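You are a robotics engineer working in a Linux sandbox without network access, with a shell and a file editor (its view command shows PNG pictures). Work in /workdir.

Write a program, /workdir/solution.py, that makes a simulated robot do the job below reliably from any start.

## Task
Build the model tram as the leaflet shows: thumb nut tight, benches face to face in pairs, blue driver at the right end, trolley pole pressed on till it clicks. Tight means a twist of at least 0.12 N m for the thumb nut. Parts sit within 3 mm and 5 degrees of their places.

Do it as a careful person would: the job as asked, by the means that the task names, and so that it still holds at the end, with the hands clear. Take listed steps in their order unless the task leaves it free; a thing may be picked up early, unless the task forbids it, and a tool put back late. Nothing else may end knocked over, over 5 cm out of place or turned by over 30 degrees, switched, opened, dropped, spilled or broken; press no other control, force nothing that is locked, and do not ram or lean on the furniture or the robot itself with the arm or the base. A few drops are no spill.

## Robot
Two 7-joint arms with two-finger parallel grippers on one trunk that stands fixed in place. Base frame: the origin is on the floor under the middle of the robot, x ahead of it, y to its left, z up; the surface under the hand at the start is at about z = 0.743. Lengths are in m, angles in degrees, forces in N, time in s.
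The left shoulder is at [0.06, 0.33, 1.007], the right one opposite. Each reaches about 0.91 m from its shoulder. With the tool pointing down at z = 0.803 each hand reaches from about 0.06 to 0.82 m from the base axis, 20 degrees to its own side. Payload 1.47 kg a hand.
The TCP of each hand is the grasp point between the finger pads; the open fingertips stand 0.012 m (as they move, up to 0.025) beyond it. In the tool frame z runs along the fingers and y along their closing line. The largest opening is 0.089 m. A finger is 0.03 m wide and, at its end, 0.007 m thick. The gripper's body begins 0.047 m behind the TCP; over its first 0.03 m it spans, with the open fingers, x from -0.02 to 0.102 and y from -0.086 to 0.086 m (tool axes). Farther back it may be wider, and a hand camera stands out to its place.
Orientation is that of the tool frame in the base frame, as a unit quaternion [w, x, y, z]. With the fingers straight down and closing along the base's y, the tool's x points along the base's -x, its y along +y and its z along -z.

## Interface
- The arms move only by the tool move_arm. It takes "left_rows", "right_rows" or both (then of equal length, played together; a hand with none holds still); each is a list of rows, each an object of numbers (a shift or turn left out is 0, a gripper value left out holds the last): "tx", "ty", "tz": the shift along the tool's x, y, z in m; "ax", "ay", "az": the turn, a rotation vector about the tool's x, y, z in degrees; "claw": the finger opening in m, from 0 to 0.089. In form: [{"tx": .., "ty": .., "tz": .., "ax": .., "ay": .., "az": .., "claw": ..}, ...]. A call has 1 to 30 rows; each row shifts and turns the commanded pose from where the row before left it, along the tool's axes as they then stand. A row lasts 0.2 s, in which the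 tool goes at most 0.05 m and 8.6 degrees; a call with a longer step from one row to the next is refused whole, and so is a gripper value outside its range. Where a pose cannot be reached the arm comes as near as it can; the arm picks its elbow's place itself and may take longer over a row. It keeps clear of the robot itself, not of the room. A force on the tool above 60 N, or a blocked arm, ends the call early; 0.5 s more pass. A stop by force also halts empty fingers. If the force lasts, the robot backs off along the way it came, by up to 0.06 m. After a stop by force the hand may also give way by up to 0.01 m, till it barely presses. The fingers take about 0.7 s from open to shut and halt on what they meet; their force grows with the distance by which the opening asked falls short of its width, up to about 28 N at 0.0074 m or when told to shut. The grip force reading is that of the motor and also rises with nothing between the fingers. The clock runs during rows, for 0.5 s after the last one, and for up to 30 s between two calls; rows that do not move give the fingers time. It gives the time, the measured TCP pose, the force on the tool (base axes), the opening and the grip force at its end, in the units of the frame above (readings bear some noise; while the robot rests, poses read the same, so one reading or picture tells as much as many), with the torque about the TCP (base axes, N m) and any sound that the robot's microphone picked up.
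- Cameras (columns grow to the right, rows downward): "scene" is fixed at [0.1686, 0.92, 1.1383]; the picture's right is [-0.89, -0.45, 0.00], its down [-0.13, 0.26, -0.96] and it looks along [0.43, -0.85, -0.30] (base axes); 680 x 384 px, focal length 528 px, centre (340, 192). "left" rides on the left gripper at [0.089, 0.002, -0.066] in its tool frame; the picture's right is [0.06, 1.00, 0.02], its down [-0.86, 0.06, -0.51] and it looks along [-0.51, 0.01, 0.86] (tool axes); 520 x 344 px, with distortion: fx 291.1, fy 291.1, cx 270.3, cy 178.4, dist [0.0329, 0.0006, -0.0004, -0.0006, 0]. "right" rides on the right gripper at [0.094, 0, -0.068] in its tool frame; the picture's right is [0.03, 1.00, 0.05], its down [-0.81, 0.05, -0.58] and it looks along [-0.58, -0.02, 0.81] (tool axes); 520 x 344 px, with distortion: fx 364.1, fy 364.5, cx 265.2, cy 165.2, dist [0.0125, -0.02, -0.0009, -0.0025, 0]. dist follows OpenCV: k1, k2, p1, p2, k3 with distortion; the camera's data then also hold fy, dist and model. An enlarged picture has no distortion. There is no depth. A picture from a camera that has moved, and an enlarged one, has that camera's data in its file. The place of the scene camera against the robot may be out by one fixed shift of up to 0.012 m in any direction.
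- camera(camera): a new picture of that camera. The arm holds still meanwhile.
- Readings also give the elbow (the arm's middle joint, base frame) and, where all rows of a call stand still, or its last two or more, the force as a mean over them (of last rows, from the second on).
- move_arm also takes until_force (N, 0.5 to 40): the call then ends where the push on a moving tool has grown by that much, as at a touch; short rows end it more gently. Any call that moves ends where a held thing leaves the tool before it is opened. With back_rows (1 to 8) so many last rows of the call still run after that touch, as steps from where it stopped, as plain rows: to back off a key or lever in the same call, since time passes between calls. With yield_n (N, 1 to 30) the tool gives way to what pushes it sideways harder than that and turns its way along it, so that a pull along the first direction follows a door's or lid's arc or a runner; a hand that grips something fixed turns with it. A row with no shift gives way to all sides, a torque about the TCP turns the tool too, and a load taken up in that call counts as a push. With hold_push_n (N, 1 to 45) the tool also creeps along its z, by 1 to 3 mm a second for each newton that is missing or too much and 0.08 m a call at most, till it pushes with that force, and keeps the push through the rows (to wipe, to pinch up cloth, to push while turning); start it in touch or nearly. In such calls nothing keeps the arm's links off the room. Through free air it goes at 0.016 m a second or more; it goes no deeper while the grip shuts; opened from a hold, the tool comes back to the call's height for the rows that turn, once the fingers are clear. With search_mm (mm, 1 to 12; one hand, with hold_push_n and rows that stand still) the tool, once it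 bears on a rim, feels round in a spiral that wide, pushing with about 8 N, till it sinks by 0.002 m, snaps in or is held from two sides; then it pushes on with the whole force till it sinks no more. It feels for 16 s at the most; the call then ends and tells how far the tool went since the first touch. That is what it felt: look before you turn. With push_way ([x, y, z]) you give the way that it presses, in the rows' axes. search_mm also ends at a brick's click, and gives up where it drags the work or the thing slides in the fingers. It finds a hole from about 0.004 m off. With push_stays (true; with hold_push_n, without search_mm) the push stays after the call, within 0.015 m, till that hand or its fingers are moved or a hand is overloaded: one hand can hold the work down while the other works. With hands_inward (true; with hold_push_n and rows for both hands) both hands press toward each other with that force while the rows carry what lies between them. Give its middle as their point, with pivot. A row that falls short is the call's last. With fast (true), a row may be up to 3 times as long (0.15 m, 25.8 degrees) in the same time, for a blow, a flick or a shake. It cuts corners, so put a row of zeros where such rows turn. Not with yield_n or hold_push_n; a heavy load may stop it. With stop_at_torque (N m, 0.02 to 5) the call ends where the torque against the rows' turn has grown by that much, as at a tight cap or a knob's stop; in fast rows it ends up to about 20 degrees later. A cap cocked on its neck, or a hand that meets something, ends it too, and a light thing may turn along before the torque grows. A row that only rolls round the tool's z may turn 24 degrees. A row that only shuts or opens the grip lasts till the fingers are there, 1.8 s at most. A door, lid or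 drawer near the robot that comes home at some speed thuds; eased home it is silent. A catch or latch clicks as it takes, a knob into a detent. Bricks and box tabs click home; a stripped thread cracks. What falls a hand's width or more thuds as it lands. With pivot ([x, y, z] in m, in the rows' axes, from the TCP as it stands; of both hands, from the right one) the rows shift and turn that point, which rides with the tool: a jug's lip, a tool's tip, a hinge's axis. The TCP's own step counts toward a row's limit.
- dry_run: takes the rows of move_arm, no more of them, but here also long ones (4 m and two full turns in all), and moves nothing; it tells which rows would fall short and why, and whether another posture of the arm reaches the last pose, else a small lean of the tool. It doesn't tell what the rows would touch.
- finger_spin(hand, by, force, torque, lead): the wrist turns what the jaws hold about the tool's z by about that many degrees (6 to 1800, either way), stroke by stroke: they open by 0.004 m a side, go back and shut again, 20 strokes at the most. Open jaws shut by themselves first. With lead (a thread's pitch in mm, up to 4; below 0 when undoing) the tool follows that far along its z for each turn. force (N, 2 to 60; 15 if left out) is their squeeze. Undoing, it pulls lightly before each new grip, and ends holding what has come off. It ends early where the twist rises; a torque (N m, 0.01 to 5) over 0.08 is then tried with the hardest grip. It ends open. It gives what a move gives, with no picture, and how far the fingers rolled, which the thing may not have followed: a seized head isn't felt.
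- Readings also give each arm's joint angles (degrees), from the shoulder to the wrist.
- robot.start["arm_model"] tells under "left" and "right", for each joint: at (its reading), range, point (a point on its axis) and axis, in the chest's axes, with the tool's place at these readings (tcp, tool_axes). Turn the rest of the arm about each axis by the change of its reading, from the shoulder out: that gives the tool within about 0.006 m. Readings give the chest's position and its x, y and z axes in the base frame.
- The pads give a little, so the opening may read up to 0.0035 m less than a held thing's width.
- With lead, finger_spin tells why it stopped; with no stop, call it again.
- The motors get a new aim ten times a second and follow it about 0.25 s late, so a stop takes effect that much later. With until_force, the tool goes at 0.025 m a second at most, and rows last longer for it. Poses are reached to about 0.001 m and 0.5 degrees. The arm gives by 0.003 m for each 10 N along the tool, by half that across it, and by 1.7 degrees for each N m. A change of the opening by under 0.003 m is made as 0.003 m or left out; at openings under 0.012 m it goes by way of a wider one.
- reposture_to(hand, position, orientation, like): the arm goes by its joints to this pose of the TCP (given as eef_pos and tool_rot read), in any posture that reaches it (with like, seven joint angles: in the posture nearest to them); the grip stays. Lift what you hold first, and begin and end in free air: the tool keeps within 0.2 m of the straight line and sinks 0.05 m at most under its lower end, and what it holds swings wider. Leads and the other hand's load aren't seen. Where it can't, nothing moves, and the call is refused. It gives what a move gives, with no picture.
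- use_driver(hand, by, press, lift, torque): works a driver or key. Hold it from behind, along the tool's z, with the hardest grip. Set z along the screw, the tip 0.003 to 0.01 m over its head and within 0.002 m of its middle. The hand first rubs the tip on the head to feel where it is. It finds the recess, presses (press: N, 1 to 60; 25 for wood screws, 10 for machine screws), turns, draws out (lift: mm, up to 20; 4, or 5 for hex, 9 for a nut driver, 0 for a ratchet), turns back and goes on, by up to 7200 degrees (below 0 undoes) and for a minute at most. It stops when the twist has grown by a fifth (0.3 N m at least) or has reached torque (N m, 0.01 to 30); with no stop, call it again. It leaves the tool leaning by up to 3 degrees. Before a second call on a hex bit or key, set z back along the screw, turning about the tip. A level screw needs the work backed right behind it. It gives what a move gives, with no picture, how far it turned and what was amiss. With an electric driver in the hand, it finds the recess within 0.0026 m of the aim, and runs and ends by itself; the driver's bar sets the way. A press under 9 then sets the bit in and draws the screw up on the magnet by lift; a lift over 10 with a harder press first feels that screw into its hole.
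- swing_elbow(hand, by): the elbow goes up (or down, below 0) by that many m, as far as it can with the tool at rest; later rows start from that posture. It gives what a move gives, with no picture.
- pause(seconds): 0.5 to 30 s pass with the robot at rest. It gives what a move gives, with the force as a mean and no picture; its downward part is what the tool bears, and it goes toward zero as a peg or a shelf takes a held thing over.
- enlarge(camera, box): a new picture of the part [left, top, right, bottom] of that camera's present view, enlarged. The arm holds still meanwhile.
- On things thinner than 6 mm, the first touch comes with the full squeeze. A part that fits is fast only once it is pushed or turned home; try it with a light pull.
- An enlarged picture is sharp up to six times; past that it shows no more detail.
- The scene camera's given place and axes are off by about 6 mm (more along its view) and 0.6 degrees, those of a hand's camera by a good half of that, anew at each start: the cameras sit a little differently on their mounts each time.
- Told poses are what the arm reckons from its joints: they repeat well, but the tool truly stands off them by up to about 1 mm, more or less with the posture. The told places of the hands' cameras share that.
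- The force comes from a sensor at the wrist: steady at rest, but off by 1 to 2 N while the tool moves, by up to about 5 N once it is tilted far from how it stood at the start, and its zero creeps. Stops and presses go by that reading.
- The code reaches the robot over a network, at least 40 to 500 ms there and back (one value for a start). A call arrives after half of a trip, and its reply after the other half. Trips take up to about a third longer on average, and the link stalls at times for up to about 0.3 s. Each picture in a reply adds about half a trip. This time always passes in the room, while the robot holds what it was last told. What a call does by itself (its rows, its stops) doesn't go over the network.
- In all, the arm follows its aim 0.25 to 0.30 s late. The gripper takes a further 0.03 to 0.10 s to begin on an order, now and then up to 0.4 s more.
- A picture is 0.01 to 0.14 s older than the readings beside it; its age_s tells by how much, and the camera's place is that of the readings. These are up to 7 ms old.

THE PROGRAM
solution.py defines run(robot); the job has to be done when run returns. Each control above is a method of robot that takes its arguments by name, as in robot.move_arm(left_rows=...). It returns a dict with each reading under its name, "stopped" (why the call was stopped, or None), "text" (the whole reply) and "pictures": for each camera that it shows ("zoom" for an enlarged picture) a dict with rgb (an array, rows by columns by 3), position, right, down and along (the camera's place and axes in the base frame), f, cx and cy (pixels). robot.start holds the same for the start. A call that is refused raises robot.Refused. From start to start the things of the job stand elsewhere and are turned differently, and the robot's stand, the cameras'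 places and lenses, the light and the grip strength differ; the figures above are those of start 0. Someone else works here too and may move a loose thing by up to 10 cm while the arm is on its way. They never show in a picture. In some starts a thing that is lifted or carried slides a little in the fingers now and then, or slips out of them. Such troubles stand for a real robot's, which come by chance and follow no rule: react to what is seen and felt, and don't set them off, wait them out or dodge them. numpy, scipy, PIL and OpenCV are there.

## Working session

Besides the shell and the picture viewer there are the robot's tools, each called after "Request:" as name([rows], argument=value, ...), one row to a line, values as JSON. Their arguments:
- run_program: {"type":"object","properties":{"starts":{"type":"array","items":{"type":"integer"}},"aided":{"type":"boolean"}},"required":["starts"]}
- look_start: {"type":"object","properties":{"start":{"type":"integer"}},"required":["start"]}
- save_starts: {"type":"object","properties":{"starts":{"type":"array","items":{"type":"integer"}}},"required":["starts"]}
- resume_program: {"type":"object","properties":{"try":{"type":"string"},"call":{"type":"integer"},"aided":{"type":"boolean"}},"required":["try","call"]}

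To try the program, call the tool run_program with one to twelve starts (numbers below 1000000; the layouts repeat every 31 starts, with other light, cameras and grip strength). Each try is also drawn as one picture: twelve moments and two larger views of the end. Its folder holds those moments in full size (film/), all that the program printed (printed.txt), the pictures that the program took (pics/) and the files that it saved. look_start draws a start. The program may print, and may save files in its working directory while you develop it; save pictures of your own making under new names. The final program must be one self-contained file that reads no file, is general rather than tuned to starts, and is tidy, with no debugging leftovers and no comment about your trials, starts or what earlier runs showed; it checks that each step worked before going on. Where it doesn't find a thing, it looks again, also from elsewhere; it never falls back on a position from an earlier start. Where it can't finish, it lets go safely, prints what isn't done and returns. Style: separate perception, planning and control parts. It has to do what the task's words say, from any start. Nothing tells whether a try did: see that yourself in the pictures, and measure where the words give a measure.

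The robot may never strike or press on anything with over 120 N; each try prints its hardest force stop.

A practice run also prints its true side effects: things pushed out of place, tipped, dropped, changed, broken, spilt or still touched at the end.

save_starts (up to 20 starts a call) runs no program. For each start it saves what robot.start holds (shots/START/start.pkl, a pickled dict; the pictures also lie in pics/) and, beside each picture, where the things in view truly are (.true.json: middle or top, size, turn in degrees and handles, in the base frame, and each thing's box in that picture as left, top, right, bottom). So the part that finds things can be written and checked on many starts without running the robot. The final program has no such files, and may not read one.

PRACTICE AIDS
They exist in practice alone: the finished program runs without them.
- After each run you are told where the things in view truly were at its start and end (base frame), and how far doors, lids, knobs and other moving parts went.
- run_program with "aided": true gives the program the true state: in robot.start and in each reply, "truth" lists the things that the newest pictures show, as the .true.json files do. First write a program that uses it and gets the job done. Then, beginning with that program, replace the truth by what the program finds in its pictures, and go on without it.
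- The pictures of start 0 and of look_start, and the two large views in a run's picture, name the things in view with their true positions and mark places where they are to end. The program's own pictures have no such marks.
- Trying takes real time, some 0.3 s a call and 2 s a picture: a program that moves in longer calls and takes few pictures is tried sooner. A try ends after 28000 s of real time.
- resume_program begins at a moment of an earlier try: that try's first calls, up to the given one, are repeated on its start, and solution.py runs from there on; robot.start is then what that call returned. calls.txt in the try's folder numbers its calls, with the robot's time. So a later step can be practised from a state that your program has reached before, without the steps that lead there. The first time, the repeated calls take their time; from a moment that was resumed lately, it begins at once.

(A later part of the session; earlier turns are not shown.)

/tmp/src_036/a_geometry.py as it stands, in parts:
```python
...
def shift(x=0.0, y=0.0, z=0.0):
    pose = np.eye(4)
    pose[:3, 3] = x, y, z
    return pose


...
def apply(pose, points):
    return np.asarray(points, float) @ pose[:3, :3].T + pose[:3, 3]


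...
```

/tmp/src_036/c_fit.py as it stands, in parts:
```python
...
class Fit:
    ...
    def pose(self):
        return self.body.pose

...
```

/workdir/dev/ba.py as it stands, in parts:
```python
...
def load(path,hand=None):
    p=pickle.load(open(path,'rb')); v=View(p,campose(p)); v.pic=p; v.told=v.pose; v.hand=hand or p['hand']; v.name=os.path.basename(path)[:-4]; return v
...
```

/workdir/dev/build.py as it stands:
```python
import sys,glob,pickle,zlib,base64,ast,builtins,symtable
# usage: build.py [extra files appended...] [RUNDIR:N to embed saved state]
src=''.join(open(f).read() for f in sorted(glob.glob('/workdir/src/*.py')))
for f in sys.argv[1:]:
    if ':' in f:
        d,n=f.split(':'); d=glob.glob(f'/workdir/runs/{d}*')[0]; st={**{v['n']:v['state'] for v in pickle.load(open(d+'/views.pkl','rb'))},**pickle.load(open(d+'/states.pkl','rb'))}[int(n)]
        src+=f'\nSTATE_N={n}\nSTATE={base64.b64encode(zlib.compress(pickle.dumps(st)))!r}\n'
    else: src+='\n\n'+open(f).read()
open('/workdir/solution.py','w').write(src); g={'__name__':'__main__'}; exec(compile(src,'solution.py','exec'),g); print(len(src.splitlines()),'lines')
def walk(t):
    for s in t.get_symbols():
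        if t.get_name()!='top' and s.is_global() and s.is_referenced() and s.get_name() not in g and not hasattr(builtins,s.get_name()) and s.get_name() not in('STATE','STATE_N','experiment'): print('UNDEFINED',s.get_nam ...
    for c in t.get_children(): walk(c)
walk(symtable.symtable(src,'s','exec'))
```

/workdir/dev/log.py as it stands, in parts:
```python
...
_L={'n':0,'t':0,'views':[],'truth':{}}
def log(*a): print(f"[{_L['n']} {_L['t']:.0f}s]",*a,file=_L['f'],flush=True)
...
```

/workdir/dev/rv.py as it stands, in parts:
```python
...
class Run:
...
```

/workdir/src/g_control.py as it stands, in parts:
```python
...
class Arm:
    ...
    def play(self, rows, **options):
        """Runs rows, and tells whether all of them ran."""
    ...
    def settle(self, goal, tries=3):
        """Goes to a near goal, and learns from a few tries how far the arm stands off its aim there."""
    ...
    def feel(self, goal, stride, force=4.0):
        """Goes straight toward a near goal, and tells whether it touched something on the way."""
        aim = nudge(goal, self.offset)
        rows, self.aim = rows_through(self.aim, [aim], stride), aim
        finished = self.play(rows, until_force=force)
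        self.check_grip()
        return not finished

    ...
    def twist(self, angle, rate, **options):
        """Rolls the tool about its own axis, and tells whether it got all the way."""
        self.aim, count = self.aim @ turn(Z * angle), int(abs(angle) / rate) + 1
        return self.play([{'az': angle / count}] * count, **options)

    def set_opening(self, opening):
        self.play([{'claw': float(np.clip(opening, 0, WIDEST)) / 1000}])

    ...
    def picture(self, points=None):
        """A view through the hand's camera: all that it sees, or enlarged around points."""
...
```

```bash
cd /workdir && cat src/e_reach.py
```

```text
# ======================================================================================
# Planning: what an arm reaches, and ways that keep the hand off things
# ======================================================================================

SIDES = {'left': 1, 'right': -1}
OTHER = {'left': 'right', 'right': 'left'}
WIDEST = 88.5
DOWN = np.diag([1.0, -1.0, -1.0, 1.0])


def shoulder(side):
    return np.array([60.0, 330.0 * SIDES[side], 1007.0])


class Posture:
    """How an arm with its elbow up stands for each of an array of tool poses."""
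    UPPER, FORE, FORE_KINK, OFFSET, HAND = 297.7, 351.2, np.radians(12.75), 76.0, 247.0

    def __init__(self, poses, side):
        along = poses[..., :3, 2]
        flange = poses[..., :3, 3] - self.HAND * along - shoulder(side)
        outward = unit(np.cross(along, np.cross(Z, flange)))
        for _ in range(6):
            wrist = flange - self.OFFSET * outward
            length = np.clip(norm(wrist), 100, self.UPPER + self.FORE - 0.01)[..., None]
            dip = np.arccos((length ** 2 + self.FORE ** 2 - self.UPPER ** 2) / (2 * length * self.FORE))
            way, hinge = unit(wrist), unit(np.cross(Z, wrist))
            self.forearm = way * np.cos(dip + self.FORE_KINK) + np.cross(hinge, way) * np.sin(dip + self.FORE_KINK)
            axis = np.cross(self.forearm, along)
            sense = np.where(dot(axis, hinge) < -0.1, -1.0, 1.0)
            outward = unit(outward + 1.5 * unit(np.cross(along, axis * sense)))
        self.wrist, self.stretch = wrist + shoulder(side), norm(wrist)
        self.bend = (sense * np.degrees(np.arccos(np.clip(dot(self.forearm, along), -1, 1))))[..., 0]
        self.roll = heading((dot(poses[..., :3, 0], outward), dot(poses[..., :3, 1], outward)))[..., 0]
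        self.twist = heading((dot(axis * sense, hinge), dot(axis * sense, np.cross(hinge, self.forearm))))[..., 0]

    @property
    def strain(self):
        """Zero in comfort, growing toward the arm's limits, and infinite past them."""
        def past(value, easy, limit):
            return np.maximum(0, (value - easy) / (limit - easy))

        shares = np.array([past(self.stretch, 615, 647), past(self.stretch, 260, 170),
                           past(np.abs(self.roll), 125, 165), past(self.bend, 125, 160)])
        return np.where(shares.max(0) < 1, 3 * (shares ** 2).sum(0) + 3 * np.minimum(1, past(self.bend, 22, 5)), np.inf)


def within_reach(poses, side):
    """Tool poses drawn in toward the shoulder as far as the arm's length asks."""
    posture, poses = Posture(poses, side), poses.copy()
    poses[..., :2, 3] -= unit((posture.wrist - shoulder(side))[..., :2]) * np.maximum(0, posture.stretch - 644)[..., None]
    return poses


def tip_length(opening):
    """How far the fingertips stand beyond the TCP."""
    return np.sqrt(54.7 ** 2 - (opening / 2 - 9.4) ** 2) - 29.7


def fingers_at(tool, opening):
    return [Body('finger', tool @ turn((0, 0, angle)) @ shift(0, opening / 2, tip_length(opening)))
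            for angle in (0, 180)]


def lean_and_yaw(pose, side, roll=None):
    """A tool's lean off the vertical, and its yaw counted on from the middle of the wrist's range."""
    lean = swing(-Z, pose[:3, 2])
    posture = Posture(pose, side)
    near = heading(posture.wrist - shoulder(side)) + (posture.roll if roll is None else roll)
    return np.r_[lean[:2], near + wrap(heading((turn(-lean) @ pose)[:3, 0]) - near)]


def sweep(start, goal, side, roll):
    """Poses on the straight line between two, turning the way that the wrist allows."""
    first, last = np.r_[start[:3, 3], lean_and_yaw(start, side, roll)], np.r_[goal[:3, 3], lean_and_yaw(goal, side)]
    count = int(max(norm((last - first)[:3]) / 40, norm((last - first)[3:]) / 8)) + 2
    return np.array([shift(*p[:3]) @ turn((*p[3:5], 0)) @ turn(Z * p[5]) @ DOWN
                     for p in np.linspace(first, last, count)])


class Hand:
    """The room that a gripper takes at an opening: as a shape, and as points on fingers, body and wrist."""
    BODY = [block((-22, 30), 106, (-80, -47), 'white'), block(74, 106, (-150, -80), 'white'),
            block((-57, -31), 32, (-122, -80), 'finger'), block((73, 113), 40, (-102, -62), 'finger'),
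            Solid([(x, y, z) for x, z in ((37, -120), (37, -140), (85, -90), (85, -105)) for y in (-9, 9)], 'finger')]
    WRIST = rod(96, (-295, -150), 'white', sides=8)

    def __init__(self, opening):
        pieces = [[solid.moved(finger.pose) for finger in fingers_at(np.eye(4), opening)]
                  for solid in SHAPES['finger'].solids]
        self.shape = Shape([*sum(pieces, []), *self.BODY, self.WRIST])
        self.fingers = np.vstack([solid.skin(4) for solid in sum(pieces[:3], [])])
        self.body = np.vstack([solid.skin(14) for solid in pieces[3] + self.BODY])
        self.wrist = self.WRIST.skin(30)


@functools.cache
def hand_at(opening):
    return Hand(min(opening, WIDEST))


def waiting_pose(table, side):
    """Where a hand waits while the other one works: as far out to its side as walls allow."""
    spots = [np.r_[apply(turn(Z * SIDES[side] * angle), X * 370)[:2] + shoulder(side)[:2], table.level + 230]
             for angle in range(55, -5, -5)]
    return shift(*next((spot for spot in spots if table.wall_gap(spot) > 110), spots[-1])) @ DOWN


class Terrain:
    """The heights of the things on the table, each spread sideways by a few margins."""
    CELL, CORNER, CELLS = 2.0, np.array([0.0, -1000.0]), np.array([700, 1000])
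    TALLEST_LOOSE = 60.0

    def __init__(self, table, bodies):
        self.table = table
        self.other_hand = {side: waiting_pose(table, other)[:2, 3] + (20, 0) for side, other in OTHER.items()}
        self.top = np.full(self.CELLS[::-1], table.level, np.float32)
        pieces = [apply(body.pose, solid.points) for body in bodies for solid in body.shape.solids if solid.paint]
        for points in sorted(pieces, key=lambda points: points[:, 2].max()):
            cv2.fillConvexPoly(self.top, cv2.convexHull(self.cells(points)), float(points[:, 2].max()))
        self.spread = {margin: cv2.dilate(self.top, np.ones((margin + 1,) * 2, np.uint8)) for margin in (2, 8, 22)}

    def cells(self, points):
        return np.clip(np.rint((points[..., :2] - self.CORNER) / self.CELL), 0, self.CELLS - 1).astype(np.int32)

    def height(self, points, margin=2):
        cells = self.cells(points)
        return self.spread[margin][cells[..., 1], cells[..., 0]]

    def above(self, points, margin):
        return (points[..., 2] - self.height(points, margin)).min(-1)

    def free_radius(self, points):
        empty = cv2.distanceTransform((self.top < self.table.level + 1).astype(np.uint8), cv2.DIST_L2, 5)
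        cells = self.cells(points)
        return np.minimum(self.CELL * empty[cells[..., 1], cells[..., 0]], self.table.edge_gap(points) - 25)

    def headroom(self, poses, opening, side, margins=(2, 8)):
        """How far tool poses could sink before hand or forearm meet something; far below zero where they cannot be."""
        below, beside = self._room(poses, opening, side, margins)
        return np.where(beside > 0, below, -1000)

    def _room(self, poses, opening, side, margins):
        """The room below hand and forearm, and beside them toward the walls and the other hand."""
        hand, posture = hand_at(round(opening)), Posture(poses, side)
        ring = np.array([(0, 0, -55), *[apply(turn(Z * angle), (55, 0, -35)) for angle in range(0, 360, 45)]])
        arm = np.concatenate([apply_each(poses, hand.wrist),
                              *[(posture.wrist - back * posture.forearm)[..., None, :] + ring for back in (0, 90, 180)]], -2)
        body = apply_each(poses, hand.body)
        below = np.min([self.above(apply_each(poses, hand.fingers), margins[0]),
                        self.above(body, margins[1]) - 5, self.above(arm, 22) - 10], 0)
        beside = np.min([self.table.wall_gap(body).min(-1) + 10, self.table.wall_gap(arm).min(-1) - 15,
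                         *[norm(points[..., :2] - self.other_hand[side]).min(-1) - 115 for points in (body, arm)]], 0)
        return below, beside

    def route(self, arm, goal):
        """Poses from an arm's present one to a goal that rise just enough to pass over things; None if there is no way."""
        poses, opening, load = sweep(arm.aim, goal, arm.side, arm.roll), arm.opening, arm.load
        room, beside = self._room(poses, opening, arm.side, (22, 22))
        lowest = apply_each(poses @ load.pose, load.shape.skin) if load else apply_each(poses, hand_at(round(opening)).fingers)
        if load:
            room = np.minimum(room, self.above(lowest, 22))
        if len(poses) > 2:
            room = np.minimum(room, lowest[..., 2].min(-1) - self.table.level - self.TALLEST_LOOSE)
        if room.min() < -250 or beside.min() < min(0, beside[0]) - 5:
            return None
        needed = maximum_filter1d(poses[:, 2, 3] - room + 14, 3)
        arch = np.minimum(np.maximum.accumulate(needed), np.maximum.accumulate(needed[::-1])[::-1])
        poses[:, 2, 3] = np.maximum(poses[:, 2, 3], arch)
        poses = within_reach(poses, arm.side)
        return [poses[0], *poses, poses[-1], goal]
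```

```bash
cd /workdir && awk -F'[][ ]' '$2>=316 && $2<=512' runs/039_start36/log.txt | grep -v "settled" | sed 's/  */ /g' | cut -c1-210 | head -90
```

```text
[316 540s] PLAN thumb nut left nut [560. -80. 741.] cost 0.0 w20.3 lean 0 up [0. 0. 1.] seat
[323 555s] reposture left [ 25. 14. 0. 128. 0. 46. 67.] from [-34. 14. 60. 128. -17. 46. 79.] to [ 17. 0. 8. 124. -0. 56. 67.] miss [-0.03 0.52 0.34] []
[325 558s] fit _fit_or_forget nut q=0.87 n=488 [-0.01 0.5 0.2 -0. 0. 6.52]
[329 566s] grasp 20.4/20.3 [-0.06 0. -0.01 0. 0.16 0. ] [-0.4 0.2 0.1]
[334 573s] fit check_load nut q=0.89 n=513 [ 0.23 -0.15 -0.24 -0.02 -0.79 -0.05]
[334 573s] fit check_load nut q=0.87 n=542 [ 0.19 -0.22 -0.21 -0.03 -0.98 -0.32]
[334 573s] fit line_up floor q=0.83 n=792 [-0.27 -0.17 0.22 -0. 0. -0.07]
[338 577s] fit check_load nut q=0.87 n=584 [-0.58 -0.12 0.04 0.01 -0.15 -0.14]
[338 577s] fit check_load nut q=0.87 n=581 [-0.67 -0.13 0.13 0.03 -0.26 -0.37]
[338 577s] fit line_up floor q=0.84 n=751 [ 0.14 -0.21 -0.01 0. -0. -0.05]
[341 584s] felt True 10.89 above goal; xy [ 0.39 -0.27] F [0.5 0. 0.2]
[341 584s] HEIGHT thumb nut 5.90 F [0.5 0. 0.2] T [-0.04 -0.04 -0.02] off [ 0.35 -0.09 5.9 ]
[341 584s] HEIGHT thumb nut 5.90 F [0.5 0. 0.2] T [-0.04 -0.04 -0.02] off [ 0.35 -0.09 5.9 ]
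[347 595s] spun [626.2 174.2 820.6] 19.2 [-1.8 0.7 4.2] [-0.3 -0.6 3.2] [-0.03 -0.03 -0.01] -99.9 None
[353 607s] spun [627.1 173.8 820.9] 20.8 [-1.2 0.5 4.7] [-1.4 0. 4.1] [-0.12 -0.12 0.01] -126.6 None
[359 619s] spun [626.7 175.8 819.6] 19.2 [-1.5 0.5 4.9] [-0.9 0.1 2.9] [-0.07 -0.04 0. ] -127.1 None
[365 631s] spun [626.1 173.5 819.5] 20.8 [-1.8 0.4 6.1] [-0.5 -0.5 4.5] [ 0.03 -0.01 0. ] -127.0 None
[371 643s] spun [626.2 174.1 817.1] 20.8 [-1.7 0.3 4.5] [-0.2 0.4 3. ] [ 0.01 0.02 -0.01] -127.3 None
[377 655s] spun [626.4 174.7 817.9] 19.2 [-1.6 0.5 4.7] [-0.6 1. 5.1] [-0.02 -0.05 -0.01] -127.2 None
[383 667s] spun [626.9 174.7 817.5] 20.4 [-1. 0.5 4.4] [0.9 0. 2.5] [ 0.06 0. -0.02] -127.6 None
[389 679s] spun [626.2 174.2 816.8] 20.8 [-1.4 0.4 4.5] [-0.8 0.2 4.4] [-0.03 -0.11 -0.01] -127.9 None
[397 702s] spun [625.9 173.6 815.2] 19.2 [-0.7 0.2 4.7] [ 0.1 -0.2 3.4] [0.02 0.04 0.03] -127.4 None
[405 732s] spun [625.5 174.1 814.6] 19.6 [-1.8 0.3 4.9] [-1.1 0.3 5.2] [ 0.07 -0.08 0.11] -127.1 None
[413 759s] spun [626.9 173.5 814.9] 19.6 [-1.5 0.2 6.2] [-0.4 0.8 3.7] [0.02 0.02 0.11] -126.6 None
[421 785s] spun [625.2 174.5 814.6] 19.6 [-1.4 0.3 4.9] [0. 0.4 4.1] [-0.12 0. 0.13] -126.9 None
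[429 809s] spun [626.5 175.2 814.8] 19.6 [-1.2 0.7 4.8] [0. 0.8 3.6] [-0.06 -0.01 0.1 ] -127.3 None
[437 836s] spun [626. 173.7 815.4] 19.6 [-1.3 1. 4.8] [-0.6 0.4 4.9] [-0.02 0.04 0.09] -126.8 None
[445 865s] spun [626.4 174.7 815. ] 19.6 [-1.1 0.5 4.5] [-0.2 0.7 4.3] [0.04 0.02 0.11] -127.2 None
[453 893s] spun [626.1 174.3 814.8] 19.6 [-1.4 1. 5.4] [-0.6 0.7 4.5] [0.1 0. 0.06] -127.1 None
[461 918s] spun [625.5 174.1 814.8] 19.6 [-1.3 0.7 5.3] [0.9 0.7 4.4] [-0.06 0.14 0.08] -126.8 None
[464 924s] SETBACK the left arm fell short 1
[468 938s] felt True 0.92 above goal; xy [ 0.38 -0.54] F [0. 0.4 0.9]
[468 938s] note nut [680. 40. 741.] -30 [-0.01 -0.01 1. ]
[488 969s] PIN nut [633. 167. 796.] 21 (array([627., 174., 793.]), array([-0., -0., 1.])) 0.87
[488 969s] note nut [627. 174. 793.] 135 [-0. -0. 1.]
[488 969s] PLAN thumb nut left nut [627. 174. 793.] cost 0.0 w20.3 lean 0 up [-0. -0. 1.] seat
[492 977s] fit _fit_or_forget nut q=0.92 n=530 [ 0.07 -0.08 0.07 0. 0. -1.19]
[496 985s] grasp 20.8/20.3 [ 0.29 0. -0.06 -0. 0.02 -0. ] [-0.7 0.8 1.5]
[502 994s] fit check_load nut q=0.90 n=551 [-0.38 -0.34 -0.15 -0.07 -0.32 0.02]
[502 994s] fit check_load nut q=0.91 n=548 [-0.26 -0.33 -0.28 -0.21 -0.29 0.02]
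[502 994s] fit line_up floor q=0.33 n=786 [ 2.72 -5.73 0.68 -0. -0. 0.5 ]
[502 994s] SETBACK the model is not where it was 1
[504 1000s] SETBACK the left arm fell short 2
[506 1003s] SETBACK the left arm fell short 3
[508 1007s] < move_arm stops so far: 1, the hardest at 72 N | stopped in row 14 (left hand): the force on the tool passed its limit at 72 N (the readings are from after the stop); the commanded pose is now the 
[508 1007s] SETBACK the left arm was stopped: stopped in row 14 (left hand): the force on the tool passed its limit at 72 N (the readings are from after the stop); the commanded pose is now the measured one 4
[510 1010s] SETBACK the left arm fell short 5
[512 1015s] SETBACK the left arm fell short 6
```

View /workdir/runs/039_start36/film.png

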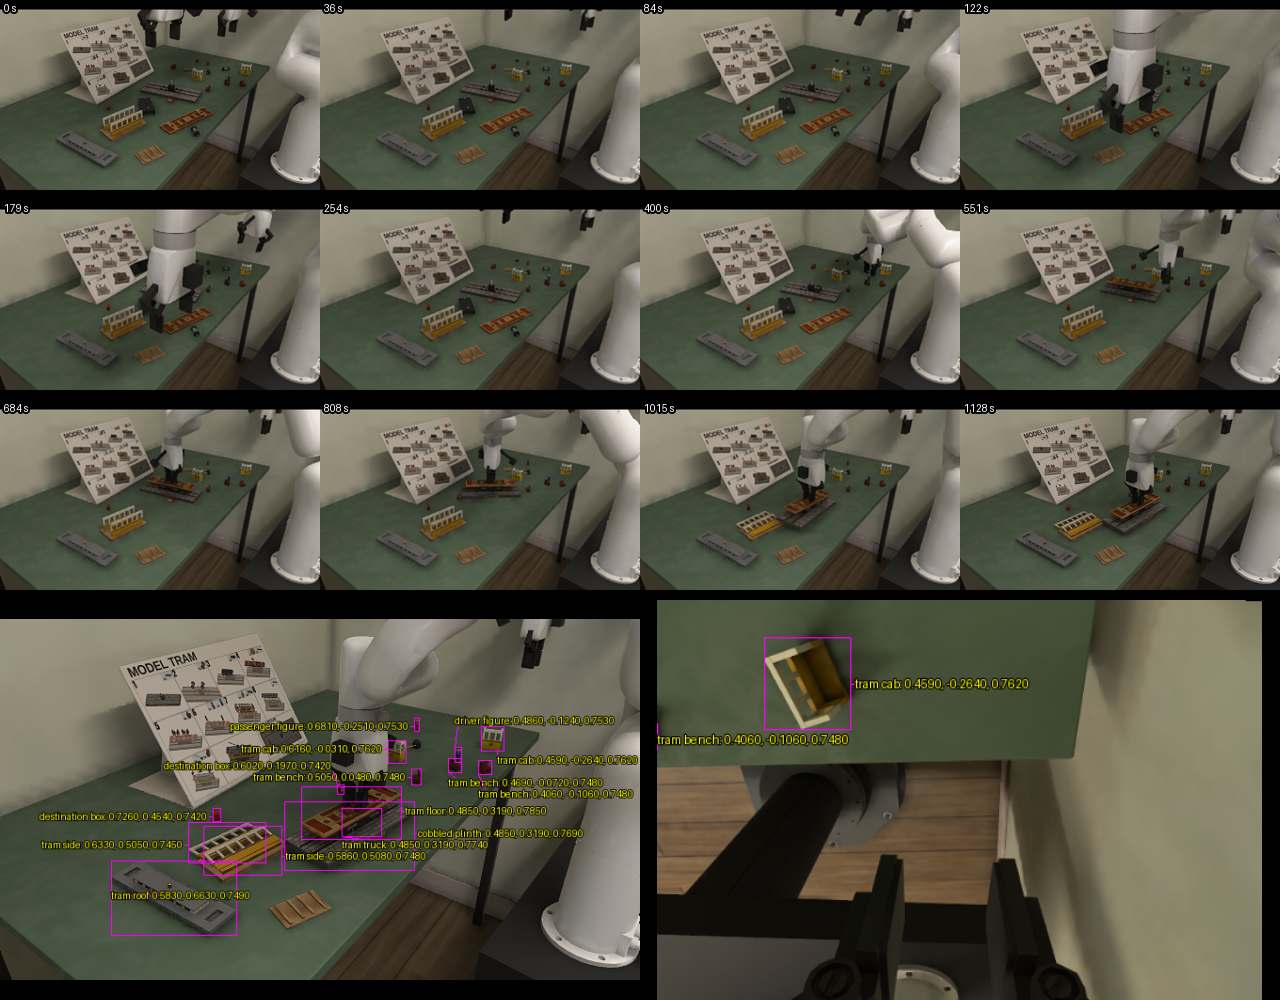

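```bash
cd /workdir && cat > dev/e3.py <<'EOF'
def experiment(job):
    arm=job.rig.arms['left']; arm.aim=arm.pose; arm.offset=np.zeros(6); arm.load=None
    arm.set_opening(31); z0=arm.pose[2,3]; log('open',arm.force,arm.torque,z0)
    arm.twist(-240,23); log('back',arm.force,arm.torque,arm.pose[2,3])
    arm.set_opening(0)
    for F in (5,10,15,20,25):
        arm.play([{}]*10,hold_push_n=F); log('F',F,arm.force,arm.torque,arm.pose[2,3]-z0,arm.opening)
        for k in range(3):
            arm.play([{'az':2}]*7,hold_push_n=F); log('   turned',arm.roll,arm.force,arm.torque.round(3).tolist(),round(arm.pose[2,3]-z0,1),arm.opening)
        v=arm.picture(); log([ (t['name'],t['yaw']) for t in _L['truth'] if t['name'] in('cobbled plinth','thumb nut','tram floor')])
EOF
python3 dev/build.py dev/log.py dev/e3.py 039_start36:338
```

```text
2784 lines
```

Request:
resume_program(try="039_start36", call=405, aided=true)

```text
start 36: the program ran to its end; ended at 788 s after 30 calls; force stops 0; side effects: tram floor is still touched; tram nut is still touched; picture: runs/040_start36/film.png
truly, at the start (base frame, m): cobbled plinth middle [0.622, 0.175, 0.766], turned 16.0 degrees; wheelset middle [0.563, -0.242, 0.745], turned -34.0 degrees; wheelset middle [0.368, 0.369, 0.745], turned 51.0 degrees; tram truck middle [0.614, 0.349, 0.747], turned 143.0 degrees; tram floor middle [0.435, 0.317, 0.738], turned -102.0 degrees; tram bench middle [0.505, 0.048, 0.748], turned 38.0 degrees; tram bench middle [0.469, -0.072, 0.748], turned -99.0 degrees; tram bench middle [0.406, -0.106, 0.748], turned 158.0 degrees; tram bench middle [0.8, -0.073, 0.748], turned -26.0 degrees; driver figure middle [0.486, -0.124, 0.753], turned 92.0 degrees; passenger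 figure middle [0.681, -0.251, 0.753], turned 93.0 degrees; tram side middle [0.556, 0.509, 0.766], turned -97.0 degrees; tram side middle [0.6, 0.504, 0.766], turned 83.0 degrees; tram cab middle [0.616, -0.031, 0.762], turned 88.0 degrees; tram cab middle [0.459, -0.264, 0.762], turned 111.0 degrees; tram roof middle [0.583, 0.663, 0.749], turned 6.0 degrees
truly, at the end (base frame, m): cobbled plinth middle [0.633, 0.171, 0.766], turned -9.0 degrees; wheelset middle [0.602, 0.177, 0.762], turned -15.0 degrees; tram truck middle [0.634, 0.17, 0.77], turned 164.0 degrees; tram floor middle [0.634, 0.17, 0.781], turned 164.0 degrees; tram bench middle [0.505, 0.048, 0.748], turned 38.0 degrees; tram bench middle [0.469, -0.072, 0.748], turned -99.0 degrees; tram bench middle [0.406, -0.106, 0.748], turned 158.0 degrees; driver figure middle [0.486, -0.124, 0.753], turned 92.0 degrees; passenger figure middle [0.681, -0.251, 0.753], turned 93.0 degrees; tram side middle [0.556, 0.509, 0.766], turned -97.0 degrees; tram side middle [0.6, 0.504, 0.766], turned 83.0 degrees; tram cab middle [0.616, -0.031, 0.762], turned 88.0 degrees; tram cab middle [0.459, -0.264, 0.762], turned 111.0 degrees; tram roof middle [0.583, 0.663, 0.749], turned 6.0 degrees; destination box middle [0.693, 0.313, 0.742], turned -151.0 degrees; destination box middle [0.726, 0.454, 0.742], turned 53.0 degrees
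```

```bash
cd /workdir && grep -v pushed runs/040_start36/log.txt | sed 's/  */ /g' | cut -c1-170; sed -n 502,512p runs/039_start36/calls.txt | cut -c1-200
```

```text
[341 734s] open [-0.3 0. 0.3] [ 0.01 -0.04 -0.01] 814.2
[342 738s] back [-0.3 0.6 0.1] [-0.08 -0.02 -0.01] 812.2
[344 742s] F 5 [-1.2 -0.1 4.6] [ 0. -0.01 -0.05] -1.6000000000000227 20.8
[345 744s] turned 78.2 [-1.8 -0.1 6.6] [0.03, 0.08, 0.04] -2.4 19.599999999999998
[346 746s] turned 65.6 [1.1 0. 4.8] [0.07, 0.15, 0.08] -2.5 19.2
[347 748s] turned 52.8 [-0.7 0. 5.4] [0.05, 0.06, 0.08] -2.5 19.2
[348 748s] [('cobbled plinth', 150.0), ('tram floor', -33.0)]
[349 752s] F 10 [-2.1 1.3 11.2] [ 0.09 0.14 -0.01] -2.5000000000001137 19.2
[350 754s] turned 40.0 [ 0.4 -0.8 8.9] [0.08, 0.2, 0.17] -2.6 19.2
[351 756s] turned 27.3 [-1.2 0.1 9.7] [-0.12, -0.03, 0.15] -2.6 19.2
[352 758s] turned 14.4 [-0.7 0.2 9.9] [-0.16, 0.07, 0.18] -2.5 19.2
[353 758s] [('cobbled plinth', 112.0), ('tram floor', -73.0)]
[354 761s] F 15 [-1.7 1.2 15.6] [-0.11 0.16 0.07] -2.6000000000000227 19.2
[355 764s] turned 1.5 [ 0.8 -0.1 14.2] [-0.3, 0.14, 0.22] -2.5 19.2
[356 766s] turned -11.0 [-0.4 0.3 16.6] [-0.18, 0.27, 0.28] -2.5 19.599999999999998
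[357 768s] turned -24.0 [ 0.5 -1.2 15. ] [-0.09, 0.27, 0.24] -2.5 19.599999999999998
[358 768s] [('cobbled plinth', 72.0), ('tram floor', -114.0)]
[359 771s] F 20 [-2.9 0.6 20.5] [-0.11 0.31 0.18] -2.5000000000001137 19.599999999999998
[360 773s] turned -36.7 [-0.4 -0.1 18.8] [-0.09, 0.37, 0.33] -2.7 19.599999999999998
[361 776s] turned -49.5 [-1.6 -0.2 20.7] [-0.05, 0.36, 0.2] -2.6 19.599999999999998
[362 778s] turned -61.8 [ 0.5 -0.8 20.3] [-0.01, 0.41, 0.33] -2.6 19.599999999999998
[363 778s] [('cobbled plinth', 31.0), ('tram floor', -155.0)]
[364 781s] F 25 [-1.4 -0.2 23.6] [-0.02 0.37 0.25] -2.6000000000000227 19.599999999999998
[365 783s] turned -74.4 [ 0. -0.3 25. ] [0.11, 0.4, 0.44] -2.7 19.599999999999998
[366 786s] turned -87.1 [-0.5 0.6 24.8] [0.1, 0.32, 0.37] -2.5 19.599999999999998
[367 788s] turned -99.8 [ 0.6 -0.8 24. ] [0.09, 0.35, 0.28] -2.6 19.599999999999998
[368 788s] [('cobbled plinth', -9.0), ('tram floor', 164.0)]
[368 788s] END real 169 cpu 1 elbow -0.3471
502 995.1 s enlarge
503 995.9 s dry_run
504 1000.3 s move_arm
505 1000.7 s dry_run
506 1003.2 s move_arm
507 1003.6 s dry_run
508 1007.2 s move_arm
509 1007.6 s dry_run
510 1010.5 s move_arm
511 1010.9 s dry_run
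512 1014.7 s move_arm
```

```bash
cd /workdir && for d in runs/039_* runs/036_* runs/034_*; do echo $d $(grep -c spun $d/log.txt); grep spun $d/log.txt | tail -3 | sed 's/  */ /g' | cut -c1-135; done 2>&1 | head -80
```

```text
runs/039_start11 11
[388 583s] spun [ 662. -142.9 818.9] 20.9 [-2.8 -0.4 3.4] [-0.7 1. 2.7] [-0.08 -0.17 0.05] -114.0 None
[394 592s] spun [ 661.6 -144.1 818.9] 20.9 [0.5 0.7 2.9] [ 0.1 1.4 -1. ] [-0.06 -0.16 -0.1 ] 92.8 stopped in row 4 (right hand): the to
[400 598s] spun [ 661.3 -143.5 818.3] 20.9 [-2.7 -0.5 4.2] [-0.8 0.7 0.1] [-0.22 0.02 -0.1 ] 119.3 stopped in row 3 (right hand): the t
runs/039_start35 11
[319 530s] spun [611.2 -4. 820.9] 19.2 [-2.4 2.3 5.8] [2.2 0.5 3.1] [-0.01 0.09 0.02] -110.1 None
[326 547s] spun [610. -4.5 821.1] 19.5 [-1.6 1.8 5.1] [0.3 0.7 0.9] [-0.14 0.05 -0.03] -22.3 stopped in row 8 (left hand): the torque g
[332 557s] spun [611.1 -3.2 820.6] 19.5 [-1.7 1.7 4.3] [ 0.6 0.6 -0.1] [-0.11 0.03 -0.04] 100.0 stopped in row 10 (left hand): the torq
runs/039_start36 17
[445 865s] spun [626.4 174.7 815. ] 19.6 [-1.1 0.5 4.5] [-0.2 0.7 4.3] [0.04 0.02 0.11] -127.2 None
[453 893s] spun [626.1 174.3 814.8] 19.6 [-1.4 1. 5.4] [-0.6 0.7 4.5] [0.1 0. 0.06] -127.1 None
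[461 918s] spun [625.5 174.1 814.8] 19.6 [-1.3 0.7 5.3] [0.9 0.7 4.4] [-0.06 0.14 0.08] -126.8 None
runs/039_start37 11
[385 796s] spun [582.4 -19.2 828.7] 20.7 [-0.6 -0.5 6. ] [ 0.1 -0.4 5.3] [-0.09 0.24 0.08] -117.7 None
[391 808s] spun [582.8 -19.4 829.6] 19.6 [-0.5 -0.1 5.9] [0.5 1.3 1.4] [-0.09 0.07 -0.08] 98.6 stopped in row 3 (right hand): the torqu
[397 817s] spun [582.9 -18.4 828.9] 20.7 [0.5 0.9 5.1] [0.8 1.1 1.3] [-0.02 0.06 -0.04] 121.7 stopped in row 3 (right hand): the torque
runs/039_start8 11
[421 681s] spun [521.1 -80.2 813. ] 19.6 [-2.6 -1.5 6.2] [-0.7 -1. 3.4] [-0.02 0.01 0.05] -120.8 None
[427 690s] spun [520.8 -80.1 813.6] 20.7 [-2.9 -1.6 6.5] [0.6 0.2 0.1] [ 0.19 0.01 -0.1 ] 94.2 stopped in row 3 (right hand): the torqu
[433 697s] spun [520.9 -80.5 812.1] 19.6 [-2.7 -1.5 6.9] [0.8 0.5 0.2] [ 0.13 0.04 -0.09] 119.7 stopped in row 3 (right hand): the torq
runs/039_start9 11
[367 675s] spun [600.8 99.6 824.5] 19.2 [-1.8 -1.4 3.5] [-1.1 -1.7 3.1] [-0.02 -0.09 0.04] -132.2 None
[373 687s] spun [600.7 100.7 824.1] 19.2 [-2. -1.3 3.5] [-0.3 0.9 -0.5] [-0.01 -0.03 -0.08] 65.4 stopped in row 9 (right hand): the tor
[379 696s] spun [600.8 100.9 824.9] 19.2 [-1.5 -0.8 4.2] [-0.7 -0.3 -0.4] [ 0.1 -0.03 -0.1 ] 108.5 stopped in row 10 (right hand): the 
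runs/036_start10 0
runs/036_start11 11
[375 563s] spun [ 663.1 -144.9 817.9] 20.9 [-2.8 -0.4 3.7] [1.3 2.7 2.3] [-0.06 0.01 0. ] -110.3 None
[381 573s] spun [ 662.6 -145.8 818.5] 20.9 [-2.5 0.1 3.8] [-1.4 0.5 0.4] [-0.07 -0.09 -0.1 ] 95.3 stopped in row 5 (right hand): the to
[387 579s] spun [ 662.6 -145.4 818.1] 20.5 [-1.6 0.1 3.1] [ 0.8 1.3 -0.9] [-0.26 0.03 -0.04] 121.4 stopped in row 2 (right hand): the t
runs/036_start12 11
[413 694s] spun [620.3 60.9 817.5] 19.6 [-1.6 -2. 4.3] [2.3 1.1 3. ] [0.02 0.07 0.07] -131.8 None
[419 704s] spun [620.3 60.1 817.9] 19.2 [-2.4 -2.2 4.9] [-0.6 -0.4 0.7] [ 0.04 -0.03 -0.08] 71.7 stopped in row 6 (right hand): the tor
[425 713s] spun [620.6 60.8 816.5] 19.6 [-2.7 -2.3 4.8] [0.7 0.1 0. ] [ 0. 0.09 -0.1 ] 111.8 stopped in row 10 (right hand): the torque
runs/036_start35 11
[313 505s] spun [609.8 -3.2 821.9] 19.5 [-1.8 2. 4.2] [-0.8 1.5 3.1] [-0.06 0.03 0.02] -112.9 None
[320 522s] spun [609.5 -2.9 821. ] 19.5 [-1.6 1.9 4.5] [0.1 0.5 0.7] [-0.1 -0.01 -0.03] -27.4 stopped in row 8 (left hand): the torque 
[326 531s] spun [610.1 -3. 820.8] 19.5 [-1.9 1.7 4.1] [ 0.8 0.3 -0.3] [-0.12 0.05 -0.04] 95.1 stopped in row 10 (left hand): the torque
runs/036_start36 11
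[367 642s] spun [625.7 174.7 815.6] 20.8 [-1.9 -0.2 6. ] [-1.4 1.4 4.8] [-0.07 -0.09 0.04] -105.0 None
[373 653s] spun [627.1 175. 816.2] 19.6 [-1.8 0.1 4.7] [-0.7 0.4 0.3] [-0.03 -0.01 -0.07] 101.6 stopped in row 4 (left hand): the torqu
[379 661s] spun [626.6 174.6 815.5] 20.8 [-0.7 0.5 4.1] [-1. 0.7 1.6] [-0.02 0.07 -0.05] 123.4 stopped in row 4 (left hand): the torque
runs/036_start37 20
[488 1090s] spun [581. -23.2 825.4] 19.6 [0.5 0.3 5.7] [ 1.2 -0.1 6.1] [-0.09 0.2 0.1 ] -105.0 None
[494 1104s] spun [580.4 -21.7 827. ] 19.6 [-0.3 -0.7 7. ] [0. 0. 2.9] [-0.1 0.14 -0.1 ] 94.4 stopped in row 7 (right hand): the torque 
[500 1114s] spun [580. -20.8 828.2] 20.7 [ 0.1 -0.3 5.6] [1.1 1.1 1.5] [-0.14 0.13 -0.05] 117.0 stopped in row 4 (right hand): the torq
runs/036_start8 11
[620 961s] spun [521.1 -81.8 812. ] 20.7 [-2.2 -1. 6.3] [-1. -1.5 5.2] [-0.01 -0.04 0.05] -116.7 None
[626 970s] spun [521.1 -81. 812.1] 20.7 [-2. -1.1 6.1] [-0.9 -0.4 2.4] [-0.08 0.09 -0.14] 96.6 stopped in row 4 (right hand): the torqu
[632 980s] spun [521.3 -81.9 811.1] 19.2 [-2.7 -1.7 7.6] [0.7 1.1 0.3] [ 0.06 0.08 -0.15] 104.4 stopped in row 12 (right hand): the tor
runs/036_start9 11
[362 657s] spun [601.9 98.7 824.3] 20.7 [-1.9 -1.5 3.7] [ 0.7 -0.9 2.7] [-0.03 0.08 0.06] -105.5 None
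[368 667s] spun [601.6 99.7 823.9] 19.2 [-2. -1.2 3.6] [-1.3 -1.2 -0.2] [ 0.12 -0.05 -0.06] 111.6 stopped in row 3 (right hand): the to
[374 675s] spun [601.1 98.9 824.1] 19.2 [-2.2 -1.6 3.5] [-1.1 -0.2 -0.4] [ 0.07 -0.08 -0.06] 110.7 stopped in row 3 (right hand): the t
runs/034_start3 11
[368 663s] spun [482.9 140.2 813.1] 19.2 [-1.6 1.5 6.3] [1.1 0.2 5.3] [-0.06 0.13 0.07] -126.7 None
[374 674s] spun [482.2 139.5 813.1] 19.5 [-1.7 1.4 6.3] [ 0. 0.2 -0.2] [-0.06 0.04 -0.14] 80.9 stopped in row 7 (left hand): the torque
[380 681s] spun [482.5 139.6 813.3] 20.8 [-1.7 1.2 6.7] [0.4 0.1 0.7] [-0.05 0.06 -0.08] 109.5 stopped in row 2 (left hand): the torque
runs/034_start4 11
[300 471s] spun [611.3 -2.6 821.5] 20.4 [-2.8 0.9 4.5] [-2.1 0.9 3.8] [0.01 0. 0.03] -115.3 None
[306 483s] spun [610.8 -3. 819.8] 19.2 [-2.1 0.7 4.9] [ 0. -0.1 0.5] [ 0. -0.05 -0.09] 70.3 stopped in row 12 (left hand): the torque g
[312 491s] spun [610.6 -2.4 820.3] 19.2 [-2.4 0.8 4.8] [0.3 0.5 0.4] [-0.08 0.01 -0.06] 112.7 stopped in row 10 (left hand): the torque
runs/034_start5 11
[365 615s] spun [621.9 175.7 814.3] 19.2 [-2.6 0.2 5.2] [-3.8 1.5 4.4] [0.04 0.08 0.02] -113.0 None
[372 632s] spun [621.6 175.2 814.5] 19.6 [-2.1 0.2 5.4] [0.2 0.7 0.3] [ 0.03 0. -0.03] -11.9 stopped in row 4 (left hand): the torque g
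[378 640s] spun [621.5 175.1 814.4] 20.8 [-5.4 0. 5.9] [-1.3 -0.3 1.2] [ 0.1 0.03 -0.04] 97.8 stopped in row 3 (left hand): the torque 
runs/034_start6 11
[445 711s] spun [579.7 -23.8 828.6] 19.6 [-2.6 -1. 5.8] [-4. -0.8 5.9] [-0.05 0.02 0.14] -122.8 None
[451 721s] spun [580. -22.5 827.9] 19.2 [-1.6 -0.4 4.7] [-2. -0.5 1.7] [-0.08 -0.01 -0.06] 92.7 stopped in row 5 (right hand): the torq
[457 728s] spun [580. -23.1 828.9] 20.9 [-2.6 -1.1 5.3] [0.3 0.2 0.1] [ 0.01 -0.08 -0.08] 120.7 stopped in row 2 (right hand): the torq
```

```bash
cd /workdir && ls runs/040_start36/pics | tail -4; cat > dev/e3.py <<'EOF'
def experiment(job):
    arm=job.rig.arms['left']; arm.aim=arm.pose; arm.offset=np.zeros(6); arm.load=None
    def st(): return (round(arm.roll),arm.force,arm.torque.round(3).tolist(),round(arm.pose[2,3]-z0,1),round(arm.opening,1))
    arm.set_opening(31); z0=arm.pose[2,3]; log('open',*st())
    arm.twist(-240,23); log('back',*st())
    arm.feel(shift(z=-10)@arm.aim,1); log('floor',*st()); z0=arm.pose[2,3]
    for trial in range(2):
      arm.settle(shift(z=z0+5-arm.pose[2,3])@arm.pose,2); log('unloaded',*st())
      arm.set_opening(0); log('shut',*st())
      for F in (10,15,20):
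        arm.play([{}]*10,hold_push_n=F); log('F',F,*st())
        for k in range(3):
            arm.play([{'az':1.5}]*3+[{}]*3,hold_push_n=F); log('   turned',*st())
        v=arm.picture(apply(arm.pose,np.array([(0,30,25),(0,-30,25.)]))); log([ (t['name'],t['yaw']) for t in _L['truth'] if t['name'] in('cobbled plinth','thumb nut','tram floor')])
      arm.play([{}]*10,hold_push_n=1); arm.set_opening(31); arm.aim=arm.pose; log('open',*st())
EOF
python3 dev/build.py dev/log.py dev/e3.py 039_start36:338
```

```text
483_zoom.json
483_zoom.png
488_zoom.json
488_zoom.png
2789 lines
```

Request:
resume_program(try="039_start36", call=405, aided=true)

```text
start 36: the program ran to its end; ended at 813 s after 45 calls; force stops 0; side effects: none; picture: runs/041_start36/film.png
truly, at the start (base frame, m): cobbled plinth middle [0.622, 0.175, 0.766], turned 16.0 degrees; wheelset middle [0.563, -0.242, 0.745], turned -34.0 degrees; wheelset middle [0.368, 0.369, 0.745], turned 51.0 degrees; tram truck middle [0.614, 0.349, 0.747], turned 143.0 degrees; tram floor middle [0.435, 0.317, 0.738], turned -102.0 degrees; tram bench middle [0.505, 0.048, 0.748], turned 38.0 degrees; tram bench middle [0.469, -0.072, 0.748], turned -99.0 degrees; tram bench middle [0.406, -0.106, 0.748], turned 158.0 degrees; tram bench middle [0.8, -0.073, 0.748], turned -26.0 degrees; driver figure middle [0.486, -0.124, 0.753], turned 92.0 degrees; passenger figure middle [0.681, -0.251, 0.753], turned 93.0 degrees; tram side middle [0.556, 0.509, 0.766], turned -97.0 degrees; tram side middle [0.6, 0.504, 0.766], turned 83.0 degrees; tram cab middle [0.616, -0.031, 0.762], turned 88.0 degrees; tram cab middle [0.459, -0.264, 0.762], turned 111.0 degrees; tram roof middle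 [0.583, 0.663, 0.749], turned 6.0 degrees
truly, at the end (base frame, m): cobbled plinth middle [0.623, 0.174, 0.766], turned 153.0 degrees; tram truck middle [0.623, 0.174, 0.771], turned -33.0 degrees; tram floor middle [0.623, 0.174, 0.782], turned -33.0 degrees; tram bench middle [0.505, 0.048, 0.748], turned 38.0 degrees; tram bench middle [0.469, -0.072, 0.748], turned -99.0 degrees; tram bench middle [0.406, -0.106, 0.748], turned 158.0 degrees; driver figure middle [0.486, -0.124, 0.753], turned 92.0 degrees; passenger figure middle [0.681, -0.251, 0.753], turned 93.0 degrees; tram side middle [0.556, 0.509, 0.766], turned -97.0 degrees; tram side middle [0.6, 0.504, 0.766], turned 83.0 degrees; tram cab middle [0.616, -0.031, 0.762], turned 88.0 degrees; tram cab middle [0.459, -0.264, 0.762], turned 111.0 degrees; tram roof middle [0.583, 0.663, 0.749], turned 6.0 degrees; destination box middle [0.692, 0.313, 0.742], turned -152.0 degrees; destination box middle [0.726, 0.454, 0.742], turned 53.0 degrees; thumb nut middle [0.623, 0.174, 0.792], turned -6.0 degrees
```

```bash
cd /workdir && grep -v "pushed\|settled" runs/041_start36/log.txt | sed 's/  */ /g' | cut -c1-170
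```

```text
[341 734s] open -127 [-0.3 0. 0.3] [0.01, -0.04, -0.01] 0.0 30.8
[342 738s] back 91 [-0.3 0.6 0.1] [-0.08, -0.02, -0.01] -1.9 30.8
[343 740s] floor 91 [0.2 0.2 0.8] [-0.04, 0.01, -0.02] -3.0 30.8
[345 743s] unloaded 91 [-0.2 -0.2 0.3] [0.03, -0.02, 0.0] 4.8 30.8
[346 744s] shut 91 [-1.2 0.3 1.6] [-0.01, -0.01, -0.03] 5.0 20.8
[347 747s] F 10 91 [-1.4 0.5 9.8] [0.06, 0.03, -0.06] 5.0 20.8
[348 749s] turned 87 [-1.6 0.9 9.9] [-0.04, -0.01, -0.05] 4.5 20.4
[349 751s] turned 82 [-1. 0.3 10.1] [-0.02, 0.03, -0.08] 4.0 19.6
[350 753s] turned 79 [0.6 0.7 9.1] [-0.06, 0.02, 0.09] 3.8 19.6
[351 753s] [('cobbled plinth', 168.0), ('tram floor', -12.0), ('thumb nut', 42.0)]
[352 756s] F 15 78 [-2.2 0.8 15.1] [0.02, 0.04, 0.02] 3.7 19.6
[353 758s] turned 75 [-1.2 0.7 15.1] [-0.05, 0.08, 0.14] 3.1 19.6
[354 760s] turned 70 [-1.2 0.6 14.5] [-0.02, 0.05, 0.15] 2.8 20.0
[355 762s] turned 66 [ 0.5 -0.4 13. ] [-0.03, -0.01, 0.12] 1.0 20.4
[356 762s] [('cobbled plinth', 167.0), ('tram floor', -13.0), ('thumb nut', 36.0)]
[357 765s] F 20 66 [-3.6 1.1 20.9] [0.04, 0.18, 0.01] 0.4 20.0
[358 767s] turned 62 [-2.3 0.4 19.5] [-0.01, 0.24, 0.07] 0.3 20.0
[359 769s] turned 59 [-1.7 1.3 20.5] [0.06, 0.19, 0.18] 0.3 20.0
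[360 771s] turned 54 [-0.7 1. 18.9] [-0.06, 0.29, 0.18] 0.7 20.0
[361 771s] [('cobbled plinth', 167.0), ('tram floor', -19.0), ('thumb nut', 22.0)]
[363 776s] open 54 [-0.3 0.2 0.2] [-0.01, -0.05, -0.02] 0.3 30.8
[365 779s] unloaded 54 [ 0. -0.1 0.3] [0.02, 0.0, -0.01] 5.2 30.8
[366 781s] shut 54 [-0.4 0.2 0.6] [0.04, -0.02, 0.04] 5.3 20.0
[367 783s] F 10 54 [-1.6 1. 9.9] [-0.04, 0.06, 0.08] 5.1 20.0
[368 785s] turned 50 [-0.6 -0.4 10.1] [0.01, -0.03, 0.15] 5.0 20.0
[369 787s] turned 46 [ 0.1 -0.1 9.3] [0.06, -0.01, 0.14] 4.8 20.0
[370 790s] turned 42 [ 0.5 -0.7 9. ] [0.02, -0.05, 0.16] 4.8 20.4
[371 790s] [('cobbled plinth', 154.0), ('tram floor', -31.0), ('thumb nut', 8.0)]
[372 793s] F 15 42 [-2.9 0.6 15.5] [-0.02, 0.06, 0.1] 4.7 20.4
[373 795s] turned 38 [-1.6 0.3 15. ] [-0.01, 0.06, 0.13] 3.7 20.4
[374 797s] turned 34 [-1.9 0.9 15.1] [-0.01, 0.05, 0.12] 2.6 20.8
[375 799s] turned 29 [-0.4 -0.3 13.4] [-0.01, 0.02, 0.03] 0.9 20.8
[376 799s] [('cobbled plinth', 154.0), ('tram floor', -32.0), ('thumb nut', 7.0)]
[377 802s] F 20 29 [-3.4 0.7 20.7] [0.04, 0.15, 0.05] 0.4 20.8
[378 804s] turned 26 [-0.6 -0.6 19.6] [0.14, 0.12, 0.12] 0.3 20.8
[379 806s] turned 21 [-1.6 -0.4 19.9] [0.06, 0.19, 0.14] 0.3 20.8
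[380 808s] turned 17 [-0.3 -0.2 19.4] [-0.07, 0.23, 0.2] 0.3 20.8
[381 808s] [('cobbled plinth', 153.0), ('tram floor', -33.0), ('thumb nut', -6.0)]
[383 813s] open 17 [-0.1 0.1 0.2] [0.0, -0.01, -0.01] 0.3 30.8
[383 813s] END real 144 cpu 1 elbow -0.3471
```

```bash
cd /workdir/dev && cat rv.py | head -50; cat > t23.py <<'EOF'
# replay of pin-downs: python3 t23.py RUN [index...]
from rv import *
import pickle
def pins(name):
    R=Run(name); return R,pickle.load(open(glob.glob(f'/workdir/runs/{name}*')[0]+'/pins.pkl','rb'))
EOF
sed -n 1,200p ../src/c_fit.py | grep -n "^[A-Z_]* = \|^class \|^def " 
```

```text
# run views: from rv import *; R=Run('016'); v=R.view(246); v.world, v.arm
from lib import *
def _unpack(p):
    if not p: return None
    b=Body(p[0],p[1].copy(),p[2] and Shape([Solid(*s) for s in p[2]])); b.examined=p[3]; return b
def world_of(st):
    t=Table(0); w=World(t); w.loose=[_unpack(p) for p in st['loose']]; w.model={k:_unpack(p) for k,p in st['model'].items()}; w.reserved=[_unpack(p) for p in st['reserved']]
    t.level,t.frame,t.low,t.high,l=st['table']; t.leaflet=_unpack(l); return w
class Run:
    def __init__(s,name):
        s.dir=sorted(glob.glob(f'/workdir/runs/{name}') or glob.glob(f'/workdir/runs/{name}*'))[0]; s.meta={d['n']:d for d in pickle.load(open(s.dir+'/views.pkl','rb'))}; s.states=pickle.load(open(s.dir+'/states.pkl','rb'))
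        fs=sorted(glob.glob(s.dir+'/pics/*zoom.png'),key=lambda f:int(os.path.basename(f).split('_')[0])); s.files=dict(zip(s.meta,fs[len(fs)-len(s.meta):]))
        if abs(len(fs)-len(s.meta))>1: print('pictures',len(fs),'views',len(s.meta))
    def view(s,n):
        d=dict(s.meta[n]); d['rgb']=cv2.imdecode(d['png'],1) if 'png' in d else cv2.imread(s.files[n])[...,::-1].copy()
        v=View(d,d['pose'],fingers_at(d['tool'],d['opening']),d['green']); v.n=n; v.tag=d['tag']; v.side=d['side']; v.tool=d['tool']; v.opening=d['opening']; v.world=world_of(d['state']); v.truth=d['truth']; v.arm=d['state']['arms'][v.side]
        l=_unpack(v.arm['load']); v.held=l and l.at(v.tool@l.pose); return v
if __name__=='__main__':
    R=Run(sys.argv[1]); ims=[]; ns=[]
    for a in sys.argv[2:]:
        if '-' in a: lo,hi=map(int,a.split('-')); ns+=[n for n in R.meta if lo<=n<=hi]
        else: ns.append(int(a))
    for n in ns:
        v=R.view(n); im=overlay(v,[] if os.environ.get('RAW') else [b for b in v.world.bodies()+[v.held] if b and b.kind!='leaflet'],scale=1,text=f'{n} {v.tag} {v.side}')
        k=float(os.environ.get('K',1)); ims.append(cv2.resize(im,None,fx=k,fy=k,interpolation=cv2.INTER_AREA))
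    sheet(ims,min(len(ims),int(3/k)))
7:def tint(rgb):
13:def lightness(rgb):
20:ANY_POSE = np.array([20, 20, 20, 30, 30, 30.0])
21:AT_ANY_LEVEL = np.array([20, 20, 10, 0.01, 0.01, 30])
22:RESTING = np.array([20, 20, 0.15, 0.01, 0.01, 30])
23:LYING = np.array([20, 20, 1, 4, 4, 30.0])
24:SEATED = np.array([1, 1, 0.4, 0.01, 0.01, 1])
25:NUDGED = np.array([5, 5, 0.4, 0.01, 0.01, 2])
26:LET_GO = np.array([2, 2, 0.7, 2, 2, 4])
27:UNMOVED = np.array([0.5, 0.5, 0.15, 0.01, 0.01, 0.15])
28:IN_FINGERS = np.array([1.5, 0.4, 0.2, 0.2, 0.6, 0.3])
29:HANDED_OVER = np.array([2, 0.4, 2, 1, 1.5, 1.5])
30:SLIDING = np.array([10, 0.5, 10, 0.5, 15, 0.5])
33:def table_colour(image):
41:class View:
79:class Trace:
168:class Fit:
```

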